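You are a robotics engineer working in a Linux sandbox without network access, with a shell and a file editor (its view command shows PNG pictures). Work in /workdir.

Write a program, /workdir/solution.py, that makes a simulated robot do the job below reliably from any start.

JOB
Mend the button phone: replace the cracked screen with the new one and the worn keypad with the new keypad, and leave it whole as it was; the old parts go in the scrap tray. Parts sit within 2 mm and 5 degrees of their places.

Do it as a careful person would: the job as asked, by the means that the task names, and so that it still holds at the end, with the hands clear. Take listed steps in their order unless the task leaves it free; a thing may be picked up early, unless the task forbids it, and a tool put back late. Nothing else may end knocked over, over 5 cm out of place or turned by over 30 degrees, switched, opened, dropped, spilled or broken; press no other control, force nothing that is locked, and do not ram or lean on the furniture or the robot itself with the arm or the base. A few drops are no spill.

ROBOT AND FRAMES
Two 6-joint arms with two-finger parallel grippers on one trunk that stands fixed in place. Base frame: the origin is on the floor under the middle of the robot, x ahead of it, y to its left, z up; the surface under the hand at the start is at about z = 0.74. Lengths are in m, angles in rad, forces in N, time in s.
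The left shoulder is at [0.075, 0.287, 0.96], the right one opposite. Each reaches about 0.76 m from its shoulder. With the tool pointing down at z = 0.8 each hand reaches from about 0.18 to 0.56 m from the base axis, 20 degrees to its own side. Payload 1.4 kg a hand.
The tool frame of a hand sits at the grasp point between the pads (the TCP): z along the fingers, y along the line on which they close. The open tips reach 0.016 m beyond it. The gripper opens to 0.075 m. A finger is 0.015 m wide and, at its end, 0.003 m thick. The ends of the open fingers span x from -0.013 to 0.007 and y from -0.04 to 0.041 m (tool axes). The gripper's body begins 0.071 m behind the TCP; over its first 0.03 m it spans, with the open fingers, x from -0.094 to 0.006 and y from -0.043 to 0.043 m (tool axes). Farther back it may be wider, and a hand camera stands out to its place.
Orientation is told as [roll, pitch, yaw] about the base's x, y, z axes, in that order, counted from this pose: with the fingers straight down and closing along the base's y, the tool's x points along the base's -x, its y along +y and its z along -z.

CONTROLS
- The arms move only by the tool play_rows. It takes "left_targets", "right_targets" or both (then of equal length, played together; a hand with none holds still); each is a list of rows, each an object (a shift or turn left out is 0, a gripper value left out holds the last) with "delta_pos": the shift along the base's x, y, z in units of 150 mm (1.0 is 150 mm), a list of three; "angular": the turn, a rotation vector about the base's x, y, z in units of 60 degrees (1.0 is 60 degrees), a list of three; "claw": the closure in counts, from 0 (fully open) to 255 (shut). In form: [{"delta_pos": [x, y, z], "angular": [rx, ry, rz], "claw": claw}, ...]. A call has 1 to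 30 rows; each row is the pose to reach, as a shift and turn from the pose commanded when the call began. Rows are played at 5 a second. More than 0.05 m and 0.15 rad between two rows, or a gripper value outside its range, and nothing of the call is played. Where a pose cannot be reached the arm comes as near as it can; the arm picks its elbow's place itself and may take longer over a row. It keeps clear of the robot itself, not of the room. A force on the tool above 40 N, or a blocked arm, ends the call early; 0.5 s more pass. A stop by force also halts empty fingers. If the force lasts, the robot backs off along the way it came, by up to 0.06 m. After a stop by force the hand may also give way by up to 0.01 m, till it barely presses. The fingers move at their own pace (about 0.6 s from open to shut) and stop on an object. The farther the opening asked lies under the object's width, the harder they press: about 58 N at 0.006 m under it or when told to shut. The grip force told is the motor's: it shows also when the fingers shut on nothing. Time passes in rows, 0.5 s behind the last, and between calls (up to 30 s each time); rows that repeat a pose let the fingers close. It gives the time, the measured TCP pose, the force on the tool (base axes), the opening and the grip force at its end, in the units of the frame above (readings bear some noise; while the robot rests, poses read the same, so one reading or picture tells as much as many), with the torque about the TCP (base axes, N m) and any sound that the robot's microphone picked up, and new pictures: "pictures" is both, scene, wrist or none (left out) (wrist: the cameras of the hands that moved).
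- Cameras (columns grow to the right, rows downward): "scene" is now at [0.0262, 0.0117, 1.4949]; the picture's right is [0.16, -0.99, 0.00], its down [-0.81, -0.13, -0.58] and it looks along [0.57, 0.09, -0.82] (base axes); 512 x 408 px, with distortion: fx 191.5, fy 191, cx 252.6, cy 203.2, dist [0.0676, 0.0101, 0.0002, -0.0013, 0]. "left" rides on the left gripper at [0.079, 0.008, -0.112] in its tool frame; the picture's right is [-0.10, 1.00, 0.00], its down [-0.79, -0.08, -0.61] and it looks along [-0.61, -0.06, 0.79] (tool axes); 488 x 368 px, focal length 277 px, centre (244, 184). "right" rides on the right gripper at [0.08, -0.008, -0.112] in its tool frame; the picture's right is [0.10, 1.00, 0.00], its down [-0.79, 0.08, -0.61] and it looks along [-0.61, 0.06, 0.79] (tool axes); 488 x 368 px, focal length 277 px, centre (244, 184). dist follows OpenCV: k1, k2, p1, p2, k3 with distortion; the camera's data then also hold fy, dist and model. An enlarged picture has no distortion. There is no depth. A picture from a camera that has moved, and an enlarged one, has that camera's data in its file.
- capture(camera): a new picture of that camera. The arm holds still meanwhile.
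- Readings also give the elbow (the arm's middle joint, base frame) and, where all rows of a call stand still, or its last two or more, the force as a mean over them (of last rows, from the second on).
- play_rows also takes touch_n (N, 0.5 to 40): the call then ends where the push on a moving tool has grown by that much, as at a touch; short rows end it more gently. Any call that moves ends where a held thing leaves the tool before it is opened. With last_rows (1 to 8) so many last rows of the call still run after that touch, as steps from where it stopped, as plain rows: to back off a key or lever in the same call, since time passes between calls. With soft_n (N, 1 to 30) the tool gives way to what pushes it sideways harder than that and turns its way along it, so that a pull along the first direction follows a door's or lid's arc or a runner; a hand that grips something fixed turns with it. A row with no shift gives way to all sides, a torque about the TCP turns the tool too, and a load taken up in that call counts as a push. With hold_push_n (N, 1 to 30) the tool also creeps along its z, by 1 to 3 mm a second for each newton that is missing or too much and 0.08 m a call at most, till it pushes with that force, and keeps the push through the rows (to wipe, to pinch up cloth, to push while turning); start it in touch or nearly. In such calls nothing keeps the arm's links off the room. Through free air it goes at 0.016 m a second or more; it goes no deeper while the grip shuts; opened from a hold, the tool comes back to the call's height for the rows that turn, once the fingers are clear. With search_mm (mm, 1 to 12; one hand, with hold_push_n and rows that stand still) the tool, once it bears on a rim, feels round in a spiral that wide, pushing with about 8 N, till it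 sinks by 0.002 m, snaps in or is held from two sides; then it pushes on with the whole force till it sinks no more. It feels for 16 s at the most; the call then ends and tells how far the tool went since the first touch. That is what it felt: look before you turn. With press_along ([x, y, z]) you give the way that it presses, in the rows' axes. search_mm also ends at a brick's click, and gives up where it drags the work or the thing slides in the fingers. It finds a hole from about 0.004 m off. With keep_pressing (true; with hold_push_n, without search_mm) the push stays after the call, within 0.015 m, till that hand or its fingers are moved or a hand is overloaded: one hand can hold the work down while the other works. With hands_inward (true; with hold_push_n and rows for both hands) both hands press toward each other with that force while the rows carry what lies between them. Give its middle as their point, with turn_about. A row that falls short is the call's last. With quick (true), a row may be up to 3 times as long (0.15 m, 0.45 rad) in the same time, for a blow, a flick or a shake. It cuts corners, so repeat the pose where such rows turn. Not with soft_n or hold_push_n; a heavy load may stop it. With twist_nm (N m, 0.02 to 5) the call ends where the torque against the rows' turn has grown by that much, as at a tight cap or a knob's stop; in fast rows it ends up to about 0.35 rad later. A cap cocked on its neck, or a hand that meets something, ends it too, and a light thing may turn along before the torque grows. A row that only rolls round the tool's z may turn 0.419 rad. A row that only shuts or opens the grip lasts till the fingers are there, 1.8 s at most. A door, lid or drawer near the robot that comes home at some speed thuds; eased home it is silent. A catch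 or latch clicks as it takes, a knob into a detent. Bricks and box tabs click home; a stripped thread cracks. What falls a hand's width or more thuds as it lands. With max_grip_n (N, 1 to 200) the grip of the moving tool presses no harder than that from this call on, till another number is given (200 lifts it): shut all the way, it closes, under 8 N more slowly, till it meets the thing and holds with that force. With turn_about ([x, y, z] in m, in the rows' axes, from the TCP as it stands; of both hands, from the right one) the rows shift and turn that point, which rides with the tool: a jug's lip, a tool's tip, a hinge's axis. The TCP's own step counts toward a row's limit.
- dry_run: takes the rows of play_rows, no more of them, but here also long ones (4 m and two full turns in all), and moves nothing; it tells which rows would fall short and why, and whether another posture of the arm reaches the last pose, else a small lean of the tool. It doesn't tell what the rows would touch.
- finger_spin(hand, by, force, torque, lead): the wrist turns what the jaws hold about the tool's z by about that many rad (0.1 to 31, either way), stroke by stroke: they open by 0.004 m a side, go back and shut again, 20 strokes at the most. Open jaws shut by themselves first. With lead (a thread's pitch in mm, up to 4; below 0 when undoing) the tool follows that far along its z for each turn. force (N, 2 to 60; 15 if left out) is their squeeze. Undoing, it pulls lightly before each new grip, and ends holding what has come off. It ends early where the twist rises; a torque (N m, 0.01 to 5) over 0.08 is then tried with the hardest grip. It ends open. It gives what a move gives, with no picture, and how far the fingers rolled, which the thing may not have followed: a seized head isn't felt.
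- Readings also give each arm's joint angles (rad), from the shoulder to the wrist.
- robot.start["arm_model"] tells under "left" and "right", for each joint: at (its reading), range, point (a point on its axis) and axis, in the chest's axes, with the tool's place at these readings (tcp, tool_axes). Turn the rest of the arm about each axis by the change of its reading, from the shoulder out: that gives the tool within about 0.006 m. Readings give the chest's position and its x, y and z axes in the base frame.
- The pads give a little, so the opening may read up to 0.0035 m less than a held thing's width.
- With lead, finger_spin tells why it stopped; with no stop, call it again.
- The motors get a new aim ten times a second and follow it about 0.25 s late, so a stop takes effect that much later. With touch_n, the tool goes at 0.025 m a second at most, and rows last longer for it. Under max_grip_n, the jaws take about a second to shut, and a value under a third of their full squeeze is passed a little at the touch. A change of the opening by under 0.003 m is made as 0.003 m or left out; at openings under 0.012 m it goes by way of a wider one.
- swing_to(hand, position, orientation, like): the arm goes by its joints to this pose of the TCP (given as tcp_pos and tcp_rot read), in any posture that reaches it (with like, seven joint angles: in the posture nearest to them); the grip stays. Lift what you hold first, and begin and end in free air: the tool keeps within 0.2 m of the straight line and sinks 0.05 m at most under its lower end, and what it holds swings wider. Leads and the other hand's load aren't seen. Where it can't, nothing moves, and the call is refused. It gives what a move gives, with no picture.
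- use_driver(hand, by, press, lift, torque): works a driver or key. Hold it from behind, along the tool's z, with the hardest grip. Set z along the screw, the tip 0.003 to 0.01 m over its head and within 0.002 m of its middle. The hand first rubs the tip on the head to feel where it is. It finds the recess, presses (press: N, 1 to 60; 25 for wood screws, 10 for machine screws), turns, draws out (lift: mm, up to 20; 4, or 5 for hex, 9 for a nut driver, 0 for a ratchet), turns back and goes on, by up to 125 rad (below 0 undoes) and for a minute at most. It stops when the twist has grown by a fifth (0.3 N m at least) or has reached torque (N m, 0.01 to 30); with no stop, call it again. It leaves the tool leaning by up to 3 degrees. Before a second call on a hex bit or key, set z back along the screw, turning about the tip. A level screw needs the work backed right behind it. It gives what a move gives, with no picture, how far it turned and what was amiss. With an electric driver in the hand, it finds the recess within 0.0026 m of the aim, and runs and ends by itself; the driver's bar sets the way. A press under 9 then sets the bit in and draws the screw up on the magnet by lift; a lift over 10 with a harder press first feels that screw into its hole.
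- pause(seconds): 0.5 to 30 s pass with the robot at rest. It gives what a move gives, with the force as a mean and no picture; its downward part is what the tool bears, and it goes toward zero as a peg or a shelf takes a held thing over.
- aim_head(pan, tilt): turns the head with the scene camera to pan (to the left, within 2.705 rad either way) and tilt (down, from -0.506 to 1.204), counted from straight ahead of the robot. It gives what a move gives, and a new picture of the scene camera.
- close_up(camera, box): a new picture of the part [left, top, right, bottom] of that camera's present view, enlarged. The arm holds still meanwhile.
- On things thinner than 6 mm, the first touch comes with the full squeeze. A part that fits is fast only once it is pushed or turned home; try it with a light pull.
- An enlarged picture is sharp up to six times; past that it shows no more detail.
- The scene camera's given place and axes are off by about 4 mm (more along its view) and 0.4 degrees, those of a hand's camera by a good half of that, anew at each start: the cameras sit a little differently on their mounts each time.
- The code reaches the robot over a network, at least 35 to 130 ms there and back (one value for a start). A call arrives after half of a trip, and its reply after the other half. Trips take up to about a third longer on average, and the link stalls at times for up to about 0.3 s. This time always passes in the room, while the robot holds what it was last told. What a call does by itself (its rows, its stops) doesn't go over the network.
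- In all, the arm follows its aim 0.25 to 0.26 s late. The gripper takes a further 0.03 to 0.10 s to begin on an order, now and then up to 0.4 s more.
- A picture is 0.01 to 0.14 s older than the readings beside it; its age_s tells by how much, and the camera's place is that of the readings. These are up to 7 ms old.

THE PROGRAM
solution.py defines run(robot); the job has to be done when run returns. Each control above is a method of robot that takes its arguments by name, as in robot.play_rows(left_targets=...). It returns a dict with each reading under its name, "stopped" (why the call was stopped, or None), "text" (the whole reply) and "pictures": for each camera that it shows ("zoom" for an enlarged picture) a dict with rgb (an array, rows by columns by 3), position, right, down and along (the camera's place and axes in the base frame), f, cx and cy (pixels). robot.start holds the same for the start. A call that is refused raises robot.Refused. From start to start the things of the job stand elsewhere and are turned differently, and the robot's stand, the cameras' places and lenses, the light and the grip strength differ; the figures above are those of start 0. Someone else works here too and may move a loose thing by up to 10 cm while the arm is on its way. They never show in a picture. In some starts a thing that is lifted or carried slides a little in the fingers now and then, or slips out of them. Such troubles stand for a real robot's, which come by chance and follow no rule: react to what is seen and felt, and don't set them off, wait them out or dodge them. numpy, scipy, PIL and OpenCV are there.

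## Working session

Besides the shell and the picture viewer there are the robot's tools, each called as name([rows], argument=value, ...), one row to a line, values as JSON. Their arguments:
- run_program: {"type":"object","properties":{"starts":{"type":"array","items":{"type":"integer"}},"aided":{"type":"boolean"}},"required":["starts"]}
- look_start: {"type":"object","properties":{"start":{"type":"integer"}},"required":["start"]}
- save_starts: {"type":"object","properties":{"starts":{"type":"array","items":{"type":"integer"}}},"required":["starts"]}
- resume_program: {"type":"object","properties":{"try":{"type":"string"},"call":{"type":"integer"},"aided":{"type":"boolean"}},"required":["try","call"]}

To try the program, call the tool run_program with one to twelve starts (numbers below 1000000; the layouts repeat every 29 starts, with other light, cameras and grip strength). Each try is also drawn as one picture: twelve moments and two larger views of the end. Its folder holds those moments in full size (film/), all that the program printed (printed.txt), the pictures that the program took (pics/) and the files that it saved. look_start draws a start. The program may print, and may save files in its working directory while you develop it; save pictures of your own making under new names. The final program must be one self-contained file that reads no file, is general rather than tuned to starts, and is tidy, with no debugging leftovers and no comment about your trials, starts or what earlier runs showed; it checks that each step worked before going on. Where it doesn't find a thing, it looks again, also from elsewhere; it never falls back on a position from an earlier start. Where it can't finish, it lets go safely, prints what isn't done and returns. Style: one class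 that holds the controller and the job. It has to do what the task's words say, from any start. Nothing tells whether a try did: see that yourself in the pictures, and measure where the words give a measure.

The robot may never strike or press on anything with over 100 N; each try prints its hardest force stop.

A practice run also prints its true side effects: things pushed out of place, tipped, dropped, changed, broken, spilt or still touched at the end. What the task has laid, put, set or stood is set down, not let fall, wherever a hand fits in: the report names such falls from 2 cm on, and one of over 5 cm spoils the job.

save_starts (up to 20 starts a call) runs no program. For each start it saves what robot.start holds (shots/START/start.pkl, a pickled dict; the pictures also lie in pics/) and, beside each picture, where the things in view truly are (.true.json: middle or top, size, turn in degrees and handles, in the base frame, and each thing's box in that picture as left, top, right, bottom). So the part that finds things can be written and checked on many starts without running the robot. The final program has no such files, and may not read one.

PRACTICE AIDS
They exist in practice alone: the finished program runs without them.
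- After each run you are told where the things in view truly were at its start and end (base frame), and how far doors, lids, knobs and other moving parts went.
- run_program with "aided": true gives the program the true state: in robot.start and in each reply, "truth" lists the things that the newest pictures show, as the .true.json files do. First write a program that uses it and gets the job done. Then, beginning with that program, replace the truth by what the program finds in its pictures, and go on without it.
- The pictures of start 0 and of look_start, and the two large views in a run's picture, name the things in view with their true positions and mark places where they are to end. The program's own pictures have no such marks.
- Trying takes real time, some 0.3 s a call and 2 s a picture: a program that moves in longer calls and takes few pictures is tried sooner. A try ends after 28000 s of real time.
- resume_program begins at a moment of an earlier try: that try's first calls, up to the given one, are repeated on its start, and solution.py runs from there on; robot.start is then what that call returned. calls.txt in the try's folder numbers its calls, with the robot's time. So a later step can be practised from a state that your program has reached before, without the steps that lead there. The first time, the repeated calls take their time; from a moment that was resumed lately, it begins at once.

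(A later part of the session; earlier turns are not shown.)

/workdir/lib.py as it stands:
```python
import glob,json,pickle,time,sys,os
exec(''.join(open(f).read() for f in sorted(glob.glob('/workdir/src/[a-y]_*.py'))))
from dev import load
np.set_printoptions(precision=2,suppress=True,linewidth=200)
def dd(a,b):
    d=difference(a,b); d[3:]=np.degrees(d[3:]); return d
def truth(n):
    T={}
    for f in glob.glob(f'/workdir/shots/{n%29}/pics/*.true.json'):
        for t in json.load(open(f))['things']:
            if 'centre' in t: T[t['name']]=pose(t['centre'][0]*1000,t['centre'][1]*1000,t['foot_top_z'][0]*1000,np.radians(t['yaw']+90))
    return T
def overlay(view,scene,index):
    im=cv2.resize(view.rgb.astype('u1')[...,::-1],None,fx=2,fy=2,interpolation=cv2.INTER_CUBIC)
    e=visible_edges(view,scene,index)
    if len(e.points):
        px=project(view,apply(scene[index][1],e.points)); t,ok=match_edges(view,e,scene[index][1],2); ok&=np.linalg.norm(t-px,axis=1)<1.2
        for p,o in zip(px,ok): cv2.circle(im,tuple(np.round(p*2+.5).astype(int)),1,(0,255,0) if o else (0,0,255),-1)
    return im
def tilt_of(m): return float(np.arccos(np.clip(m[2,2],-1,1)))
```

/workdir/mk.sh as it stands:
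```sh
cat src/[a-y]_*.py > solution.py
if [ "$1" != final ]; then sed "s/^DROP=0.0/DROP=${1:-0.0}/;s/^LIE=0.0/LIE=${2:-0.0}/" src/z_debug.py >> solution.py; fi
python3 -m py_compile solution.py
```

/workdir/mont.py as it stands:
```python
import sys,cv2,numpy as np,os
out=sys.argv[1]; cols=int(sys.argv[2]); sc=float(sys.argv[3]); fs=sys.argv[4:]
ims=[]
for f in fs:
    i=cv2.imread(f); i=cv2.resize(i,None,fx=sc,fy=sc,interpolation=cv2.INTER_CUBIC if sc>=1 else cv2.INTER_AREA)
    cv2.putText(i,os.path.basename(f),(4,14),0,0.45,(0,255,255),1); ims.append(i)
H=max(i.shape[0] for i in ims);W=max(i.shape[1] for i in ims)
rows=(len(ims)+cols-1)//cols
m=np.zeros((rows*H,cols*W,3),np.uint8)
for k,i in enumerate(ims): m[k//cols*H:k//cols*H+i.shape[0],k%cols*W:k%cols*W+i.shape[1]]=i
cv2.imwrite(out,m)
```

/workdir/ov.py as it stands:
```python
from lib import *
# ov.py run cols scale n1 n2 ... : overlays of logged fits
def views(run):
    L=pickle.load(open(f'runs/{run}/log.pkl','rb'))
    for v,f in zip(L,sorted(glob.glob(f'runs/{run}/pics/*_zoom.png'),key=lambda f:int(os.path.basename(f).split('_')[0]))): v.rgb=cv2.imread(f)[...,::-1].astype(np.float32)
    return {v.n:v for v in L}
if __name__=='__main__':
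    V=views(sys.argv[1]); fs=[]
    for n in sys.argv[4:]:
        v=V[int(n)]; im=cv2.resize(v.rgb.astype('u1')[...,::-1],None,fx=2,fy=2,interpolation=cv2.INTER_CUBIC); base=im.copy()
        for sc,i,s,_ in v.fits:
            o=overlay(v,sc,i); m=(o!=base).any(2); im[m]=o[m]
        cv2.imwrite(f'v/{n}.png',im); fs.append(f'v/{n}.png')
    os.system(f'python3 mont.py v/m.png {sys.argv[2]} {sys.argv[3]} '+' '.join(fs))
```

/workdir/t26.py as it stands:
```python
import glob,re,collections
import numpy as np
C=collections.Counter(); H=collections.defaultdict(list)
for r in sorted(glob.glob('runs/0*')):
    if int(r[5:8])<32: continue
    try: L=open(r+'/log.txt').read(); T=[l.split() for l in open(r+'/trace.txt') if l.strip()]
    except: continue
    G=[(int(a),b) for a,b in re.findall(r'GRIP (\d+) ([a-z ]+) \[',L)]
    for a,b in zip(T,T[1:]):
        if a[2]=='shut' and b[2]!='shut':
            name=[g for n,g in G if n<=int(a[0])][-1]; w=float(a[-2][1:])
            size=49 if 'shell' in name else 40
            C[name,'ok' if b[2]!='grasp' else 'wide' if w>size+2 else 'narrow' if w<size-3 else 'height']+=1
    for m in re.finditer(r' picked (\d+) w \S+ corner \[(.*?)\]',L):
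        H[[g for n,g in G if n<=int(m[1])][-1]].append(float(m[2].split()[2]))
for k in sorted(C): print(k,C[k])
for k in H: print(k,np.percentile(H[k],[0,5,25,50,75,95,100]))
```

run_program(starts=[115,116,117,118,119,120,121,122,123,124])

```text
start 115: the program ran to its end; ended at 355 s after 295 calls; force stops 0; side effects: none; picture: runs/041_start115/film.png
truly, at the start (base frame, m): new screen middle [0.419, -0.054, 0.756], turned -87.0 degrees; new keypad middle [0.335, -0.058, 0.757], turned -87.0 degrees; front shell middle [0.47, 0.07, 0.77], turned -90.0 degrees; cracked screen middle [0.496, 0.07, 0.769], turned -90.0 degrees; worn keypad middle [0.444, 0.07, 0.77], turned -90.0 degrees; mend scrap top [0.475, 0.27, 0.744], turned -90.0 degrees; small parts mat middle [0.377, -0.056, 0.746], turned -87.0 degrees; scrap tray middle [0.475, 0.27, 0.752], turned -90.0 degrees; press plate middle [0.445, -0.342, 0.756], turned -90.0 degrees; thumb nut middle [0.547, -0.27, 0.747], turned 0.0 degrees; thumb nut middle [0.547, -0.325, 0.747], turned 0.0 degrees; thumb nut middle [0.547, -0.38, 0.747], turned 0.0 degrees
truly, at the end (base frame, m): new screen middle [0.496, 0.07, 0.769], turned -90.0 degrees; new keypad middle [0.444, 0.07, 0.77], turned -90.0 degrees; front shell middle [0.47, 0.07, 0.77], turned -90.0 degrees; cracked screen middle [0.51, 0.27, 0.747], turned -92.0 degrees; worn keypad middle [0.444, 0.272, 0.748], turned -92.0 degrees; mend scrap top [0.475, 0.27, 0.744], turned -90.0 degrees; press plate middle [0.445, -0.342, 0.756], turned -90.0 degrees; press base middle [0.445, -0.55, 0.767], turned -90.0 degrees; scrap tray middle [0.475, 0.27, 0.752], turned -90.0 degrees; thumb nut middle [0.547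, -0.38, 0.747], turned 0.0 degrees; thumb nut middle [0.547, -0.435, 0.747], turned 0.0 degrees; thumb nut middle [0.547, -0.325, 0.747], turned 0.0 degrees; thumb nut middle [0.547, -0.27, 0.747], turned 0.0 degrees; small parts mat middle [0.377, -0.056, 0.746], turned -87.0 degrees; glued phone middle [0.42, -0.74, 0.745], turned -90.0 degrees
295 The phone is mended.

start 116: the program ran to its end; ended at 378 s after 321 calls; force stops 0; side effects: none; picture: runs/041_start116/film.png
truly, at the start (base frame, m): new screen middle [0.49, -0.216, 0.756], turned -124.0 degrees; new keypad middle [0.421, -0.169, 0.757], turned -124.0 degrees; front shell middle [0.47, -0.03, 0.77], turned -90.0 degrees; cracked screen middle [0.496, -0.03, 0.769], turned -90.0 degrees; worn keypad middle [0.444, -0.03, 0.77], turned -90.0 degrees; mend scrap top [0.475, 0.17, 0.744], turned -90.0 degrees; small parts mat middle [0.455, -0.193, 0.746], turned -124.0 degrees; scrap tray middle [0.475, 0.17, 0.752], turned -90.0 degrees; press plate middle [0.445, -0.442, 0.756], turned -90.0 degrees; thumb nut middle [0.547, -0.37, 0.747], turned 0.0 degrees; thumb nut middle [0.547, -0.425, 0.747], turned 0.0 degrees; thumb nut middle [0.547, -0.48, 0.747], turned 0.0 degrees; leaflet middle [0.743, 0.003, 0.873], turned -71.0 degrees
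truly, at the end (base frame, m): new screen middle [0.496, -0.03, 0.769], turned -90.0 degrees; new keypad middle [0.444, -0.03, 0.77], turned -90.0 degrees; front shell middle [0.47, -0.03, 0.77], turned -90.0 degrees; cracked screen middle [0.512, 0.17, 0.747], turned -106.0 degrees; worn keypad middle [0.446, 0.169, 0.748], turned -109.0 degrees; mend scrap top [0.475, 0.17, 0.744], turned -90.0 degrees; press plate middle [0.445, -0.442, 0.756], turned -90.0 degrees; thumb nut middle [0.547, -0.425, 0.747], turned 0.0 degrees; thumb nut middle [0.547, -0.37, 0.747], turned 0.0 degrees; thumb nut middle [0.547, -0.48, 0.747], turned 0.0 degrees; small parts mat middle [0.455, -0.193, 0.746], turned -124.0 degrees; press base middle [0.445, -0.65, 0.767], turned -90.0 degrees; thumb nut middle [0.547, -0.535, 0.747], turned 0.0 degrees; scrap tray middle [0.475, 0.17, 0.752], turned -90.0 degrees
321 The phone is mended.

start 117: the program ran to its end; ended at 464 s after 334 calls; force stops 0; side effects: none; picture: runs/041_start117/film.png
truly, at the start (base frame, m): new screen middle [0.455, -0.23, 0.756], turned -115.0 degrees; new keypad middle [0.379, -0.194, 0.757], turned -115.0 degrees; front shell middle [0.47, -0.03, 0.77], turned -90.0 degrees; cracked screen middle [0.496, -0.03, 0.769], turned -90.0 degrees; worn keypad middle [0.444, -0.03, 0.77], turned -90.0 degrees; mend scrap top [0.475, 0.17, 0.744], turned -90.0 degrees; scrap tray middle [0.475, 0.17, 0.752], turned -90.0 degrees; small parts mat middle [0.417, -0.212, 0.746], turned -115.0 degrees; press plate middle [0.445, -0.442, 0.756], turned -90.0 degrees; thumb nut middle [0.547, -0.37, 0.747], turned 0.0 degrees; leaflet middle [0.706, -0.162, 0.873], turned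 -86.0 degrees
truly, at the end (base frame, m): new screen middle [0.496, -0.03, 0.769], turned -90.0 degrees; new keypad middle [0.444, -0.03, 0.77], turned -90.0 degrees; front shell middle [0.47, -0.03, 0.77], turned -90.0 degrees; cracked screen middle [0.512, 0.17, 0.747], turned -105.0 degrees; worn keypad middle [0.443, 0.171, 0.748], turned -108.0 degrees; mend scrap top [0.475, 0.17, 0.744], turned -90.0 degrees; press plate middle [0.445, -0.442, 0.756], turned -90.0 degrees; small parts mat middle [0.417, -0.212, 0.746], turned -115.0 degrees; thumb nut middle [0.547, -0.425, 0.747], turned 0.0 degrees; thumb nut middle [0.547, -0.37, 0.747], turned 0.0 degrees; thumb nut middle [0.547, -0.48, 0.747], turned 0.0 degrees; press base middle [0.445, -0.65, 0.767], turned -90.0 degrees; thumb nut middle [0.547, -0.535, 0.747], turned 0.0 degrees; scrap tray middle [0.475, 0.17, 0.752], turned -90.0 degrees
334 The phone is mended.

start 118: the program ran to its end; ended at 382 s after 314 calls; force stops 0; side effects: none; picture: runs/041_start118/film.png
truly, at the start (base frame, m): new screen middle [0.522, -0.204, 0.756], turned -88.0 degrees; new keypad middle [0.438, -0.206, 0.757], turned -88.0 degrees; front shell middle [0.47, -0.03, 0.77], turned -90.0 degrees; cracked screen middle [0.496, -0.03, 0.769], turned -90.0 degrees; worn keypad middle [0.444, -0.03, 0.77], turned -90.0 degrees; mend scrap top [0.475, 0.17, 0.744], turned -90.0 degrees; small parts mat middle [0.48, -0.205, 0.746], turned -88.0 degrees; scrap tray middle [0.475, 0.17, 0.752], turned -90.0 degrees; press plate middle [0.445, -0.442, 0.756], turned -90.0 degrees; thumb nut middle [0.547, -0.37, 0.747], turned 0.0 degrees
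truly, at the end (base frame, m): new screen middle [0.496, -0.03, 0.769], turned -90.0 degrees; new keypad middle [0.444, -0.03, 0.77], turned -90.0 degrees; front shell middle [0.47, -0.03, 0.77], turned -90.0 degrees; cracked screen middle [0.513, 0.17, 0.747], turned -106.0 degrees; worn keypad middle [0.441, 0.171, 0.748], turned -109.0 degrees; mend scrap top [0.475, 0.169, 0.744], turned -90.0 degrees; press plate middle [0.445, -0.442, 0.756], turned -90.0 degrees; thumb nut middle [0.547, -0.425, 0.747], turned 0.0 degrees; thumb nut middle [0.547, -0.37, 0.747], turned 0.0 degrees; thumb nut middle [0.547, -0.48, 0.747], turned 0.0 degrees; small parts mat middle [0.48, -0.205, 0.746], turned -88.0 degrees; press base middle [0.445, -0.65, 0.767], turned -90.0 degrees; thumb nut middle [0.547, -0.535, 0.747], turned 0.0 degrees; scrap tray middle [0.475, 0.169, 0.752], turned -90.0 degrees
314 The phone is mended.

start 119: the program ran to its end; ended at 366 s after 315 calls; force stops 0; side effects: none; picture: runs/041_start119/film.png
truly, at the start (base frame, m): new screen middle [0.55, -0.328, 0.756], turned -110.0 degrees; new keypad middle [0.471, -0.298, 0.757], turned -110.0 degrees; front shell middle [0.47, -0.13, 0.77], turned -90.0 degrees; cracked screen middle [0.496, -0.13, 0.769], turned -90.0 degrees; worn keypad middle [0.444, -0.13, 0.77], turned -90.0 degrees; mend scrap top [0.475, 0.07, 0.744], turned -90.0 degrees; scrap tray middle [0.475, 0.07, 0.752], turned -90.0 degrees; press plate middle [0.445, -0.542, 0.756], turned -90.0 degrees; press base middle [0.445, -0.75, 0.767], turned -90.0 degrees; thumb nut middle [0.547, -0.525, 0.747], turned 0.0 degrees; thumb nut middle [0.547, -0.47, 0.747], turned 0.0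 degrees; thumb nut middle [0.547, -0.58, 0.747], turned 0.0 degrees; thumb nut middle [0.547, -0.635, 0.747], turned 0.0 degrees; small parts mat middle [0.511, -0.313, 0.746], turned -110.0 degrees
truly, at the end (base frame, m): new screen middle [0.496, -0.13, 0.769], turned -90.0 degrees; new keypad middle [0.444, -0.13, 0.77], turned -90.0 degrees; front shell middle [0.47, -0.13, 0.77], turned -90.0 degrees; cracked screen middle [0.511, 0.074, 0.747], turned -51.0 degrees; worn keypad middle [0.44, 0.071, 0.748], turned -47.0 degrees; mend scrap top [0.475, 0.07, 0.744], turned -90.0 degrees; press plate middle [0.445, -0.542, 0.756], turned -90.0 degrees; small parts mat middle [0.511, -0.313, 0.746], turned -110.0 degrees; thumb nut middle [0.547, -0.47, 0.747], turned 0.0 degrees; thumb nut middle [0.547, -0.525, 0.747], turned 0.0 degrees; thumb nut middle [0.547, -0.58, 0.747], turned 0.0 degrees
315 The phone is mended.

start 120: the program ran to its end; ended at 349 s after 281 calls; force stops 0; side effects: none; picture: runs/041_start120/film.png
truly, at the start (base frame, m): new screen middle [0.539, -0.315, 0.756], turned -80.0 degrees; new keypad middle [0.456, -0.329, 0.757], turned -80.0 degrees; front shell middle [0.47, -0.13, 0.77], turned -90.0 degrees; cracked screen middle [0.496, -0.13, 0.769], turned -90.0 degrees; worn keypad middle [0.444, -0.13, 0.77], turned -90.0 degrees; mend scrap top [0.475, 0.07, 0.744], turned -90.0 degrees; small parts mat middle [0.498, -0.322, 0.746], turned -80.0 degrees; scrap tray middle [0.475, 0.07, 0.752], turned -90.0 degrees; thumb nut middle [0.547, -0.47, 0.747], turned 0.0 degrees; press plate middle [0.445, -0.542, 0.756], turned -90.0 degrees; thumb nut middle [0.547, -0.525, 0.747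], turned 0.0 degrees; leaflet middle [0.722, -0.122, 0.873], turned -92.0 degrees; thumb nut middle [0.547, -0.58, 0.747], turned 0.0 degrees
truly, at the end (base frame, m): new screen middle [0.496, -0.13, 0.769], turned -90.0 degrees; new keypad middle [0.444, -0.13, 0.77], turned -90.0 degrees; front shell middle [0.47, -0.13, 0.77], turned -90.0 degrees; cracked screen middle [0.513, 0.073, 0.747], turned -51.0 degrees; worn keypad middle [0.442, 0.072, 0.748], turned -46.0 degrees; mend scrap top [0.475, 0.07, 0.744], turned -90.0 degrees; press plate middle [0.445, -0.542, 0.756], turned -90.0 degrees; small parts mat middle [0.498, -0.322, 0.746], turned -80.0 degrees; thumb nut middle [0.547, -0.47, 0.747], turned 0.0 degrees; thumb nut middle [0.547, -0.525, 0.747], turned 0.0 degrees; thumb nut middle [0.547, -0.58, 0.747], turned 0.0 degrees; scrap tray middle [0.475, 0.07, 0.752], turned -90.0 degrees
281 The phone is mended.

start 121: the program ran to its end; ended at 345 s after 278 calls; force stops 0; side effects: none; picture: runs/041_start121/film.png
truly, at the start (base frame, m): new screen middle [0.484, -0.294, 0.756], turned -115.0 degrees; new keypad middle [0.408, -0.258, 0.757], turned -115.0 degrees; front shell middle [0.47, -0.13, 0.77], turned -90.0 degrees; cracked screen middle [0.496, -0.13, 0.769], turned -90.0 degrees; worn keypad middle [0.444, -0.13, 0.77], turned -90.0 degrees; mend scrap top [0.475, 0.07, 0.744], turned -90.0 degrees; scrap tray middle [0.475, 0.07, 0.752], turned -90.0 degrees; small parts mat middle [0.446, -0.276, 0.746], turned -115.0 degrees; thumb nut middle [0.547, -0.47, 0.747], turned 0.0 degrees; press plate middle [0.445, -0.542, 0.756], turned -90.0 degrees
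truly, at the end (base frame, m): new screen middle [0.496, -0.13, 0.769], turned -90.0 degrees; new keypad middle [0.444, -0.13, 0.77], turned -90.0 degrees; front shell middle [0.47, -0.13, 0.77], turned -90.0 degrees; cracked screen middle [0.513, 0.073, 0.747], turned -50.0 degrees; worn keypad middle [0.441, 0.074, 0.748], turned -46.0 degrees; mend scrap top [0.475, 0.07, 0.744], turned -90.0 degrees; small parts mat middle [0.446, -0.276, 0.746], turned -115.0 degrees; press plate middle [0.445, -0.542, 0.756], turned -90.0 degrees; thumb nut middle [0.547, -0.47, 0.747], turned 0.0 degrees; thumb nut middle [0.547, -0.525, 0.747], turned 0.0 degrees; thumb nut middle [0.547, -0.58, 0.747], turned 0.0 degrees
278 The phone is mended.

start 122: the program ran to its end; ended at 394 s after 310 calls; force stops 0; side effects: none; picture: runs/041_start122/film.png
truly, at the start (base frame, m): new screen middle [0.392, -0.159, 0.756], turned -62.0 degrees; new keypad middle [0.318, -0.198, 0.757], turned -62.0 degrees; front shell middle [0.47, -0.03, 0.77], turned -90.0 degrees; cracked screen middle [0.496, -0.03, 0.769], turned -90.0 degrees; worn keypad middle [0.444, -0.03, 0.77], turned -90.0 degrees; mend scrap top [0.475, 0.17, 0.744], turned -90.0 degrees; small parts mat middle [0.355, -0.178, 0.746], turned -62.0 degrees; scrap tray middle [0.475, 0.17, 0.752], turned -90.0 degrees; press plate middle [0.445, -0.442, 0.756], turned -90.0 degrees; thumb nut middle [0.547, -0.425, 0.747], turned 0.0 degrees; leaflet middle [0.673, 0.066, 0.873], turned -89.0 degrees; thumb nut middle [0.547, -0.48, 0.747], turned 0.0 degrees; thumb nut middle [0.547, -0.535, 0.747], turned 0.0 degrees
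truly, at the end (base frame, m): new screen middle [0.496, -0.03, 0.769], turned -90.0 degrees; new keypad middle [0.444, -0.03, 0.77], turned -90.0 degrees; front shell middle [0.47, -0.03, 0.77], turned -90.0 degrees; cracked screen middle [0.513, 0.17, 0.747], turned -105.0 degrees; worn keypad middle [0.441, 0.168, 0.748], turned -108.0 degrees; mend scrap top [0.474, 0.168, 0.744], turned -89.0 degrees; press plate middle [0.445, -0.442, 0.756], turned -90.0 degrees; small parts mat middle [0.355, -0.178, 0.746], turned -62.0 degrees; thumb nut middle [0.547, -0.37, 0.747], turned 0.0 degrees; thumb nut middle [0.547, -0.425, 0.747], turned 0.0 degrees; thumb nut middle [0.547, -0.48, 0.747], turned 0.0 degrees; press base middle [0.445, -0.65, 0.767], turned -90.0 degrees; thumb nut middle [0.547, -0.535, 0.747], turned 0.0 degrees; scrap tray middle [0.474, 0.168, 0.752], turned -89.0 degrees
310 The phone is mended.

start 123: the program ran to its end; ended at 436 s after 364 calls; force stops 0; side effects: none; picture: runs/041_start123/film.png
truly, at the start (base frame, m): new screen middle [0.544, -0.28, 0.756], turned -105.0 degrees; new keypad middle [0.463, -0.259, 0.757], turned -105.0 degrees; front shell middle [0.47, -0.08, 0.77], turned -90.0 degrees; cracked screen middle [0.496, -0.08, 0.769], turned -90.0 degrees; worn keypad middle [0.444, -0.08, 0.77], turned -90.0 degrees; mend scrap top [0.475, 0.12, 0.744], turned -90.0 degrees; small parts mat middle [0.504, -0.269, 0.746], turned -105.0 degrees; scrap tray middle [0.475, 0.12, 0.752], turned -90.0 degrees; thumb nut middle [0.547, -0.42, 0.747], turned 0.0 degrees; press plate middle [0.445, -0.492, 0.756], turned -90.0 degrees; thumb nut middle [0.547, -0.475, 0.747], turned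 0.0 degrees; thumb nut middle [0.547, -0.53, 0.747], turned 0.0 degrees; thumb nut middle [0.547, -0.585, 0.747], turned 0.0 degrees; leaflet middle [0.771, -0.18, 0.873], turned -97.0 degrees
truly, at the end (base frame, m): new screen middle [0.496, -0.08, 0.769], turned -90.0 degrees; new keypad middle [0.444, -0.08, 0.77], turned -90.0 degrees; front shell middle [0.47, -0.08, 0.77], turned -90.0 degrees; cracked screen middle [0.515, 0.118, 0.747], turned -112.0 degrees; worn keypad middle [0.448, 0.118, 0.748], turned -114.0 degrees; mend scrap top [0.475, 0.12, 0.744], turned -90.0 degrees; press plate middle [0.445, -0.492, 0.756], turned -90.0 degrees; small parts mat middle [0.504, -0.269, 0.746], turned -105.0 degrees; thumb nut middle [0.547, -0.42, 0.747], turned 0.0 degrees; thumb nut middle [0.547, -0.475, 0.747], turned 0.0 degrees; thumb nut middle [0.547, -0.53, 0.747], turned 0.0 degrees; press base middle [0.445, -0.7, 0.767], turned -90.0 degrees; scrap tray middle [0.475, 0.12, 0.752], turned -90.0 degrees
364 The phone is mended.

start 124: the program ran to its end; ended at 406 s after 331 calls; force stops 0; side effects: none; picture: runs/041_start124/film.png
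truly, at the start (base frame, m): new screen middle [0.535, -0.35, 0.756], turned -111.0 degrees; new keypad middle [0.457, -0.32, 0.757], turned -111.0 degrees; front shell middle [0.47, -0.13, 0.77], turned -90.0 degrees; cracked screen middle [0.496, -0.13, 0.769], turned -90.0 degrees; worn keypad middle [0.444, -0.13, 0.77], turned -90.0 degrees; mend scrap top [0.475, 0.07, 0.744], turned -90.0 degrees; scrap tray middle [0.475, 0.07, 0.752], turned -90.0 degrees; small parts mat middle [0.496, -0.335, 0.746], turned -111.0 degrees; press plate middle [0.445, -0.542, 0.756], turned -90.0 degrees; thumb nut middle [0.547, -0.47, 0.747], turned 0.0 degrees; thumb nut middle [0.547, -0.525, 0.747], turned 0.0 degrees
truly, at the end (base frame, m): new screen middle [0.496, -0.13, 0.769], turned -90.0 degrees; new keypad middle [0.444, -0.13, 0.77], turned -90.0 degrees; front shell middle [0.47, -0.13, 0.77], turned -90.0 degrees; cracked screen middle [0.513, 0.075, 0.747], turned -50.0 degrees; worn keypad middle [0.445, 0.075, 0.748], turned -46.0 degrees; mend scrap top [0.475, 0.07, 0.744], turned -90.0 degrees; press plate middle [0.445, -0.542, 0.756], turned -90.0 degrees; small parts mat middle [0.496, -0.335, 0.746], turned -111.0 degrees; thumb nut middle [0.547, -0.47, 0.747], turned 0.0 degrees; thumb nut middle [0.547, -0.525, 0.747], turned 0.0 degrees; thumb nut middle [0.547, -0.58, 0.747], turned 0.0 degrees
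331 The phone is mended.
```

```bash
cd /workdir; rm -rf src_v4; cp -r src src_v4; sed -i 's/<32/<41/' t26.py; python3 t26.py | grep -v "'ok'" | head -9; python3 audit.py 41 | head -5; bash mk.sh 0.4
```

```text
('cracked screen', 'height') 1
('cracked screen', 'narrow') 1
('front shell', 'height') 1
('new keypad', 'height') 1
('new screen', 'height') 4
('worn keypad', 'height') 2
('worn keypad', 'wide') 1
front shell [0.5   0.595 1.025 1.35  1.7   2.03  2.6  ]
cracked screen [1.    1.045 1.25  1.55  1.875 2.255 2.3  ]
-force 10 med -3.9 -5.80@41/115:41lay_down -5.30@41/122:129lay_down -5.10@41/123:347nudge
-sits across 30 med -0.4 -0.70@41/116:238 -0.70@41/119:201 -0.60@41/118:185
-sits top 30 med -0.3 -0.80@41/116:238 -0.80@41/119:201 -0.50@41/117:271
-sits up 30 med -0.2 -0.70@41/116:238 -0.70@41/119:201 -0.40@41/117:271
calib 15 med 0.86 0.78@41/121 0.83@41/115 0.83@41/116
```

run_program(starts=[125,126,127,128,130,134], aided=true)

```text
start 125: the program ran to its end; ended at 658 s after 459 calls; force stops 0; side effects: none; picture: runs/042_start125/film.png
truly, at the start (base frame, m): new screen middle [0.412, -0.21, 0.756], turned -93.0 degrees; new keypad middle [0.328, -0.206, 0.757], turned -93.0 degrees; front shell middle [0.47, -0.08, 0.77], turned -90.0 degrees; cracked screen middle [0.496, -0.08, 0.769], turned -90.0 degrees; worn keypad middle [0.444, -0.08, 0.77], turned -90.0 degrees; mend scrap top [0.475, 0.12, 0.744], turned -90.0 degrees; small parts mat middle [0.37, -0.208, 0.746], turned -93.0 degrees; press plate middle [0.445, -0.492, 0.756], turned -90.0 degrees; scrap tray middle [0.475, 0.12, 0.752], turned -90.0 degrees; thumb nut middle [0.547, -0.42, 0.747], turned 0.0 degrees; thumb nut middle [0.547,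 -0.475, 0.747], turned 0.0 degrees; thumb nut middle [0.547, -0.53, 0.747], turned 0.0 degrees; thumb nut middle [0.547, -0.585, 0.747], turned 0.0 degrees
truly, at the end (base frame, m): new screen middle [0.496, -0.08, 0.769], turned -90.0 degrees; new keypad middle [0.444, -0.08, 0.77], turned -90.0 degrees; front shell middle [0.47, -0.08, 0.77], turned -90.0 degrees; cracked screen middle [0.513, 0.12, 0.747], turned -111.0 degrees; worn keypad middle [0.442, 0.12, 0.748], turned -114.0 degrees; mend scrap top [0.475, 0.12, 0.744], turned -90.0 degrees; press plate middle [0.445, -0.492, 0.756], turned -90.0 degrees; small parts mat middle [0.37, -0.212, 0.746], turned -91.0 degrees; thumb nut middle [0.547, -0.42, 0.747], turned 0.0 degrees; thumb nut middle [0.547, -0.475, 0.747], turned 0.0 degrees; thumb nut middle [0.547, -0.53, 0.747], turned 0.0 degrees; thumb nut middle [0.547, -0.585, 0.747], turned 0.0 degrees; press base middle [0.445, -0.7, 0.767], turned -90.0 degrees; scrap tray middle [0.475, 0.12, 0.752], turned -90.0 degrees
drop 0.24; 118 the worn keypad slipped out of the fingers; drop 0.12; 229 the new keypad slipped out of the fingers; 252 the new keypad is not where it was; drop 0.43; 343 the front shell slipped out of the fingers; 459 The phone is mended.

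start 126: the program ran to its end; ended at 758 s after 571 calls; force stops 0; side effects: none; picture: runs/042_start126/film.png
truly, at the start (base frame, m): new screen middle [0.484, -0.174, 0.756], turned -99.0 degrees; new keypad middle [0.401, -0.161, 0.757], turned -99.0 degrees; front shell middle [0.52, 0.02, 0.77], turned -90.0 degrees; cracked screen middle [0.546, 0.02, 0.769], turned -90.0 degrees; worn keypad middle [0.494, 0.02, 0.77], turned -90.0 degrees; mend scrap top [0.525, 0.22, 0.744], turned -90.0 degrees; small parts mat middle [0.443, -0.168, 0.746], turned -99.0 degrees; press plate middle [0.495, -0.392, 0.756], turned -90.0 degrees; scrap tray middle [0.525, 0.22, 0.752], turned -90.0 degrees; thumb nut middle [0.597, -0.32, 0.747], turned 0.0 degrees; thumb nut middle [0.597, -0.375, 0.747], turned 0.0 degrees
truly, at the end (base frame, m): new screen middle [0.546, 0.02, 0.769], turned -90.0 degrees; new keypad middle [0.494, 0.02, 0.77], turned -90.0 degrees; front shell middle [0.52, 0.02, 0.77], turned -90.0 degrees; cracked screen middle [0.564, 0.219, 0.747], turned -98.0 degrees; worn keypad middle [0.492, 0.221, 0.748], turned -100.0 degrees; mend scrap top [0.525, 0.22, 0.744], turned -90.0 degrees; press plate middle [0.495, -0.392, 0.756], turned -90.0 degrees; small parts mat middle [0.443, -0.168, 0.746], turned -99.0 degrees; press base middle [0.495, -0.6, 0.767], turned -90.0 degrees; scrap tray middle [0.525, 0.22, 0.752], turned -90.0 degrees; thumb nut middle [0.597, -0.375, 0.747], turned 0.0 degrees; thumb nut middle [0.597, -0.43, 0.747], turned 0.0 degrees; thumb nut middle [0.597, -0.32, 0.747], turned 0.0 degrees; thumb nut middle [0.597, -0.485, 0.747], turned 0.0 degrees
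drop 0.05; 35 the front shell slipped out of the fingers; drop 0.78; 315 the new screen slipped out of the fingers; drop 0.33; 398 the new keypad slipped out of the fingers; 571 The phone is mended.

start 127: the program ran to its end; ended at 474 s after 320 calls; force stops 0; side effects: none; picture: runs/042_start127/film.png
truly, at the start (base frame, m): new screen middle [0.477, -0.161, 0.756], turned -78.0 degrees; new keypad middle [0.394, -0.177, 0.757], turned -78.0 degrees; front shell middle [0.52, 0.02, 0.77], turned -90.0 degrees; cracked screen middle [0.546, 0.02, 0.769], turned -90.0 degrees; worn keypad middle [0.494, 0.02, 0.77], turned -90.0 degrees; mend scrap top [0.525, 0.22, 0.744], turned -90.0 degrees; small parts mat middle [0.436, -0.169, 0.746], turned -78.0 degrees; scrap tray middle [0.525, 0.22, 0.752], turned -90.0 degrees; press plate middle [0.495, -0.392, 0.756], turned -90.0 degrees; thumb nut middle [0.597, -0.32, 0.747], turned 0.0 degrees; leaflet middle [0.734, 0.096, 0.873], turned -93.0 degrees; thumb nut middle [0.597, -0.375, 0.747], turned 0.0 degrees
truly, at the end (base frame, m): new screen middle [0.546, 0.02, 0.769], turned -90.0 degrees; new keypad middle [0.494, 0.02, 0.77], turned -90.0 degrees; front shell middle [0.52, 0.02, 0.77], turned -90.0 degrees; cracked screen middle [0.566, 0.219, 0.747], turned -9.0 degrees; worn keypad middle [0.496, 0.22, 0.748], turned -99.0 degrees; mend scrap top [0.525, 0.22, 0.744], turned -90.0 degrees; press plate middle [0.495, -0.392, 0.756], turned -90.0 degrees; small parts mat middle [0.436, -0.169, 0.746], turned -78.0 degrees; press base middle [0.495, -0.6, 0.767], turned -90.0 degrees; scrap tray middle [0.525, 0.22, 0.752], turned -90.0 degrees; thumb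 nut middle [0.597, -0.375, 0.747], turned 0.0 degrees; thumb nut middle [0.597, -0.43, 0.747], turned 0.0 degrees; thumb nut middle [0.597, -0.32, 0.747], turned 0.0 degrees; thumb nut middle [0.597, -0.485, 0.747], turned 0.0 degrees
drop 0.16; 74 the cracked screen slipped out of the fingers; 320 The phone is mended.

start 128: the program ran to its end; ended at 844 s after 545 calls; force stops 0; side effects: none; picture: runs/042_start128/film.png
truly, at the start (base frame, m): new screen middle [0.536, -0.114, 0.756], turned -68.0 degrees; new keypad middle [0.457, -0.145, 0.757], turned -68.0 degrees; front shell middle [0.52, 0.07, 0.77], turned -90.0 degrees; cracked screen middle [0.546, 0.07, 0.769], turned -90.0 degrees; worn keypad middle [0.494, 0.07, 0.77], turned -90.0 degrees; mend scrap top [0.525, 0.27, 0.744], turned -90.0 degrees; small parts mat middle [0.497, -0.13, 0.746], turned -68.0 degrees; scrap tray middle [0.525, 0.27, 0.752], turned -90.0 degrees; press plate middle [0.495, -0.342, 0.756], turned -90.0 degrees; thumb nut middle [0.597, -0.27, 0.747], turned 0.0 degrees; thumb nut middle [0.597, -0.325, 0.747], turned 0.0 degrees; thumb nut middle [0.597, -0.38, 0.747], turned 0.0 degrees
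truly, at the end (base frame, m): new screen middle [0.546, 0.07, 0.769], turned -90.0 degrees; new keypad middle [0.494, 0.07, 0.77], turned -90.0 degrees; front shell middle [0.52, 0.07, 0.77], turned -90.0 degrees; cracked screen middle [0.561, 0.271, 0.747], turned 176.0 degrees; worn keypad middle [0.491, 0.27, 0.748], turned -95.0 degrees; mend scrap top [0.525, 0.27, 0.744], turned -90.0 degrees; press plate middle [0.495, -0.342, 0.756], turned -90.0 degrees; press base middle [0.495, -0.55, 0.767], turned -90.0 degrees; scrap tray middle [0.525, 0.27, 0.752], turned -90.0 degrees; thumb nut middle [0.597, -0.38, 0.747], turned 0.0 degrees; thumb nut middle [0.597, -0.435, 0.747], turned 0.0 degrees; thumb nut middle [0.597, -0.325, 0.747], turned 0.0 degrees; thumb nut middle [0.597, -0.27, 0.747], turned 0.0 degrees; small parts mat middle [0.497, -0.13, 0.746], turned -68.0 degrees
drop 0.61; 62 the cracked screen slipped out of the fingers; 252 the new keypad is not where it was; drop 0.52; 281 the new keypad slipped out of the fingers; drop 0.39; 442 the front shell slipped out of the fingers; 545 The phone is mended.

start 130: the program ran to its end; ended at 620 s after 437 calls; force stops 0; side effects: none; picture: runs/042_start130/film.png
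truly, at the start (base frame, m): new screen middle [0.433, -0.118, 0.756], turned -73.0 degrees; new keypad middle [0.353, -0.143, 0.757], turned -73.0 degrees; front shell middle [0.52, 0.02, 0.77], turned -90.0 degrees; cracked screen middle [0.546, 0.02, 0.769], turned -90.0 degrees; worn keypad middle [0.494, 0.02, 0.77], turned -90.0 degrees; mend scrap top [0.525, 0.22, 0.744], turned -90.0 degrees; small parts mat middle [0.393, -0.13, 0.746], turned -73.0 degrees; press plate middle [0.495, -0.392, 0.756], turned -90.0 degrees; scrap tray middle [0.525, 0.22, 0.752], turned -90.0 degrees; thumb nut middle [0.597, -0.32, 0.747], turned 0.0 degrees; thumb nut middle [0.597, -0.375, 0.747], turned 0.0 degrees
truly, at the end (base frame, m): new screen middle [0.546, 0.02, 0.769], turned -90.0 degrees; new keypad middle [0.494, 0.02, 0.77], turned -90.0 degrees; front shell middle [0.52, 0.02, 0.77], turned -90.0 degrees; cracked screen middle [0.566, 0.22, 0.747], turned -99.0 degrees; worn keypad middle [0.494, 0.221, 0.748], turned -99.0 degrees; mend scrap top [0.525, 0.22, 0.744], turned -90.0 degrees; press plate middle [0.495, -0.392, 0.756], turned -90.0 degrees; small parts mat middle [0.393, -0.13, 0.746], turned -73.0 degrees; press base middle [0.495, -0.6, 0.767], turned -90.0 degrees; scrap tray middle [0.525, 0.22, 0.752], turned -90.0 degrees; thumb nut middle [0.597, -0.375, 0.747], turned 0.0 degrees; thumb nut middle [0.597, -0.43, 0.747], turned 0.0 degrees; thumb nut middle [0.597, -0.32, 0.747], turned 0.0 degrees; thumb nut middle [0.597, -0.485, 0.747], turned 0.0 degrees
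drop 0.65; 213 the new keypad slipped out of the fingers; drop 0.07; 341 the front shell slipped out of the fingers; 437 The phone is mended.

start 134: the program ran to its end; ended at 800 s after 528 calls; force stops 0; side effects: none; picture: runs/042_start134/film.png
truly, at the start (base frame, m): new screen middle [0.622, -0.319, 0.756], turned -99.0 degrees; new keypad middle [0.539, -0.306, 0.757], turned -99.0 degrees; front shell middle [0.52, -0.13, 0.77], turned -90.0 degrees; cracked screen middle [0.546, -0.13, 0.769], turned -90.0 degrees; worn keypad middle [0.494, -0.13, 0.77], turned -90.0 degrees; mend scrap top [0.525, 0.07, 0.744], turned -90.0 degrees; scrap tray middle [0.525, 0.07, 0.752], turned -90.0 degrees; small parts mat middle [0.581, -0.312, 0.746], turned -99.0 degrees; press plate middle [0.495, -0.542, 0.756], turned -90.0 degrees; thumb nut middle [0.597, -0.47, 0.747], turned 0.0 degrees
truly, at the end (base frame, m): new screen middle [0.546, -0.13, 0.769], turned -90.0 degrees; new keypad middle [0.494, -0.13, 0.77], turned -90.0 degrees; front shell middle [0.52, -0.13, 0.77], turned -90.0 degrees; cracked screen middle [0.564, 0.074, 0.747], turned -53.0 degrees; worn keypad middle [0.497, 0.071, 0.748], turned -49.0 degrees; mend scrap top [0.525, 0.07, 0.744], turned -90.0 degrees; press plate middle [0.495, -0.542, 0.756], turned -90.0 degrees; small parts mat middle [0.581, -0.312, 0.746], turned -99.0 degrees; thumb nut middle [0.597, -0.47, 0.747], turned 0.0 degrees; thumb nut middle [0.597, -0.525, 0.747], turned 0.0 degrees; thumb nut middle [0.597, -0.58, 0.747], turned 0.0 degrees
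drop 0.83; 33 the front shell slipped out of the fingers; drop 0.35; 92 the worn keypad slipped out of the fingers; drop 0.24; 181 the new screen slipped out of the fingers; drop 0.03; 258 the new keypad slipped out of the fingers; drop 0.73; 398 the front shell slipped out of the fingers; 403 the front shell is out of reach; 528 The phone is mended.
```

```bash
cd /workdir; bash mk.sh final; for r in 128 125; do f=runs/042_start$r/log.txt; n=$(grep -n "not where" $f | head -1 | cut -d: -f1); sed -n "$((n-13)),$((n))p" $f | grep -v "spot o" | cut -c1-140; echo; done; f=runs/042_start134/log.txt; grep "front shell" $f | tail -16 | head -6 | cut -c1-140
```

```text
  sight 241 new screen 0.94 [ 0.0  0.0  0.0  0.1  0.4 -0.0]
  sight 241 phone 0.96 [-0.5  0.9 -1.2 -0.0  0.3 -0.1]
 MISFIT 241 insert new screen [0.5 0.1 0.2] [-0.38, 0.19, 0.07, -0.11, 0.2, 0.15] [0.546, 0.07, 0.769] 0
  press 0.5 [1.3, -0.7, 2.3] [ 1.0 -0.6  1.2 -0.0 -0.3 -0.0]
 MISFIT 244 sits new screen [0.8 1.3 1.4] [0.62, -0.43, 1.29, -0.16, -0.09, 0.12] [0.546, 0.07, 0.769] 0
  sight 245 phone 0.99 [ 0.9 -0.7  1.7  0.0 -0.3  0.0]
  sight 245 new screen 0.97 [-1.0  0.4 -1.0  0.1  0.3 -0.0]
 MISFIT 245 sits new screen [0.4 0.2 0.4] [-0.34, 0.02, 0.24, -0.1, 0.23, 0.1] [0.546, 0.07, 0.769] 0
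GRIP 245 new keypad [ 461.2 -151.4  753.1   -0.8   -0.5   21.7] right [0.0, 0.54, 0.0] z 4.4 open 18 cost 0.6 0s
  spot 250 new keypad True [1.32, 1.39, 1.11, 0.8] [-1.0 -4.3  1.0 -4.7 12.6 -0.2] 
GRIP 250 new keypad [ 460.1 -155.7  754.1   -3.0   12.9   21.5] right [0.0, 0.54, 0.0] z 4.4 open 18 cost 0.6 0s
  settle [-1.3  0.1  1.0  0.2  0.0 -0.1] 0 [-1.3  0.1  1.0  0.2  0.0 -0.1]
  sight FAIL 252 new keypad 0.48
PRINT 252 Mishap: the new keypad is not where it was

GRIP 238 new screen [487.3 -79.8 765.6   0.1   0.0   0.0] right [0.0, 0.18, 0.0] z 2.3 open 18 cost 0.2 0s
 MISFIT 238 sits new screen [ 0.2 -0.4 -0.3] [0.01, 0.19, -0.38, 0.11, 0.05, 0.04] [0.496, -0.08, 0.769] 0
  sight 239 phone 0.96 [-0.0 -0.0  0.0  0.0  0.0  0.0]
  sight 239 new screen 0.96 [-0.1 -0.0  0.1  0.0 -0.0  0.0]
 MISFIT 239 sits new screen [ 0.2 -0.3 -0.3] [-0.05, 0.17, -0.32, 0.11, 0.04, 0.08] [0.496, -0.08, 0.769] 0
GRIP 239 new keypad [ 331.7 -191.3  752.9  -15.5    0.4   -2.0] right [0.0, 0.18, 0.0] z 2.3 open 18 cost 0.2 0s
  spot 242 new keypad True [1.32, 1.79] [-2.2 -2.7  0.8 -5.4  0.8 -0.7] 
GRIP 242 new keypad [ 329.5 -194.0  753.7  -20.9    1.2   -2.6] right [0.0, 0.18, 0.0] z 2.3 open 18 cost 0.2 0s
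  settle [-0.7 -1.3  0.9  0.1  0.1  0.2] 0 [-0.7 -1.3  0.9  0.1  0.1  0.2]
  sight 244 new keypad 0.82 [ 0.6 -0.3  0.4 -0.3 -0.1  0.1]
  settle [-1.2  0.5  0.7  0.3  0.3  0.1] 2 [-0.7 -0.0  0.1  0.1 -0.1  0.2]
  sight 248 new keypad 0.81 [-0.1 -1.2  0.1 -0.1  0.1 -0.2]
  sight FAIL 252 new keypad 0.24
PRINT 252 Mishap: the new keypad is not where it was

  spot 456 front shell True [1.67] [-0.4 -0.5 -0.0 -0.2  0.1 -0.1] 
GRIP 468 front shell [379.6 -35.6 742.8  -0.2   0.1   0.2] right [0.0, 0.24, 0.0] z 3.3 open 18 cost 0.3 0s
  spot 471 front shell True [1.67] [ 4.0 -0.8 -2.6  0.5 -0.7  0.5] 
GRIP 471 front shell [383.6 -36.4 740.3   0.3  -0.5   0.8] right [0.0, 0.24, 0.0] z 3.3 open 18 cost 0.3 0s
  sight 474 front shell 0.97 [ 0.4 -0.9 -0.7 -0.1  0.1 -0.1]
  sight 479 front shell 0.96 [-0.7  0.7  0.2 -0.1 -0.1  0.0]
```

```bash
cd /workdir; grep "spot.*new keypad\|sight.* new keypad" runs/042_start128/log.txt | sed -n 5,10p | cut -c1-120; python3 ov.py 042_start128 2 0.62 250 $(grep "sight [0-9]* new keypad" runs/042_start128/log.txt | head -1 | awk '{print $2}') >/dev/null
```

```text
  sight FAIL 252 new keypad 0.48
  spot o257 new keypad True [1.78] [  1.0   4.3  -1.0   4.7 -12.6   0.3] 
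  spot 267 new keypad True [1.54, 1.34, 1.13, 0.83] [ 0.9 -3.8 -1.6 -0.1  0.6 -0.2] 
  sight 269 new keypad 0.75 [ 1.0 -0.6 -0.4  0.1  0.1  0.1]
  sight 272 new keypad 0.70 [ 0.5 -0.5 -0.0  0.1 -0.1 -0.1]
  sight 276 new keypad 0.76 0.37 [ 0.0  0.0 -0.1  0.1  0.0  0.3]
```

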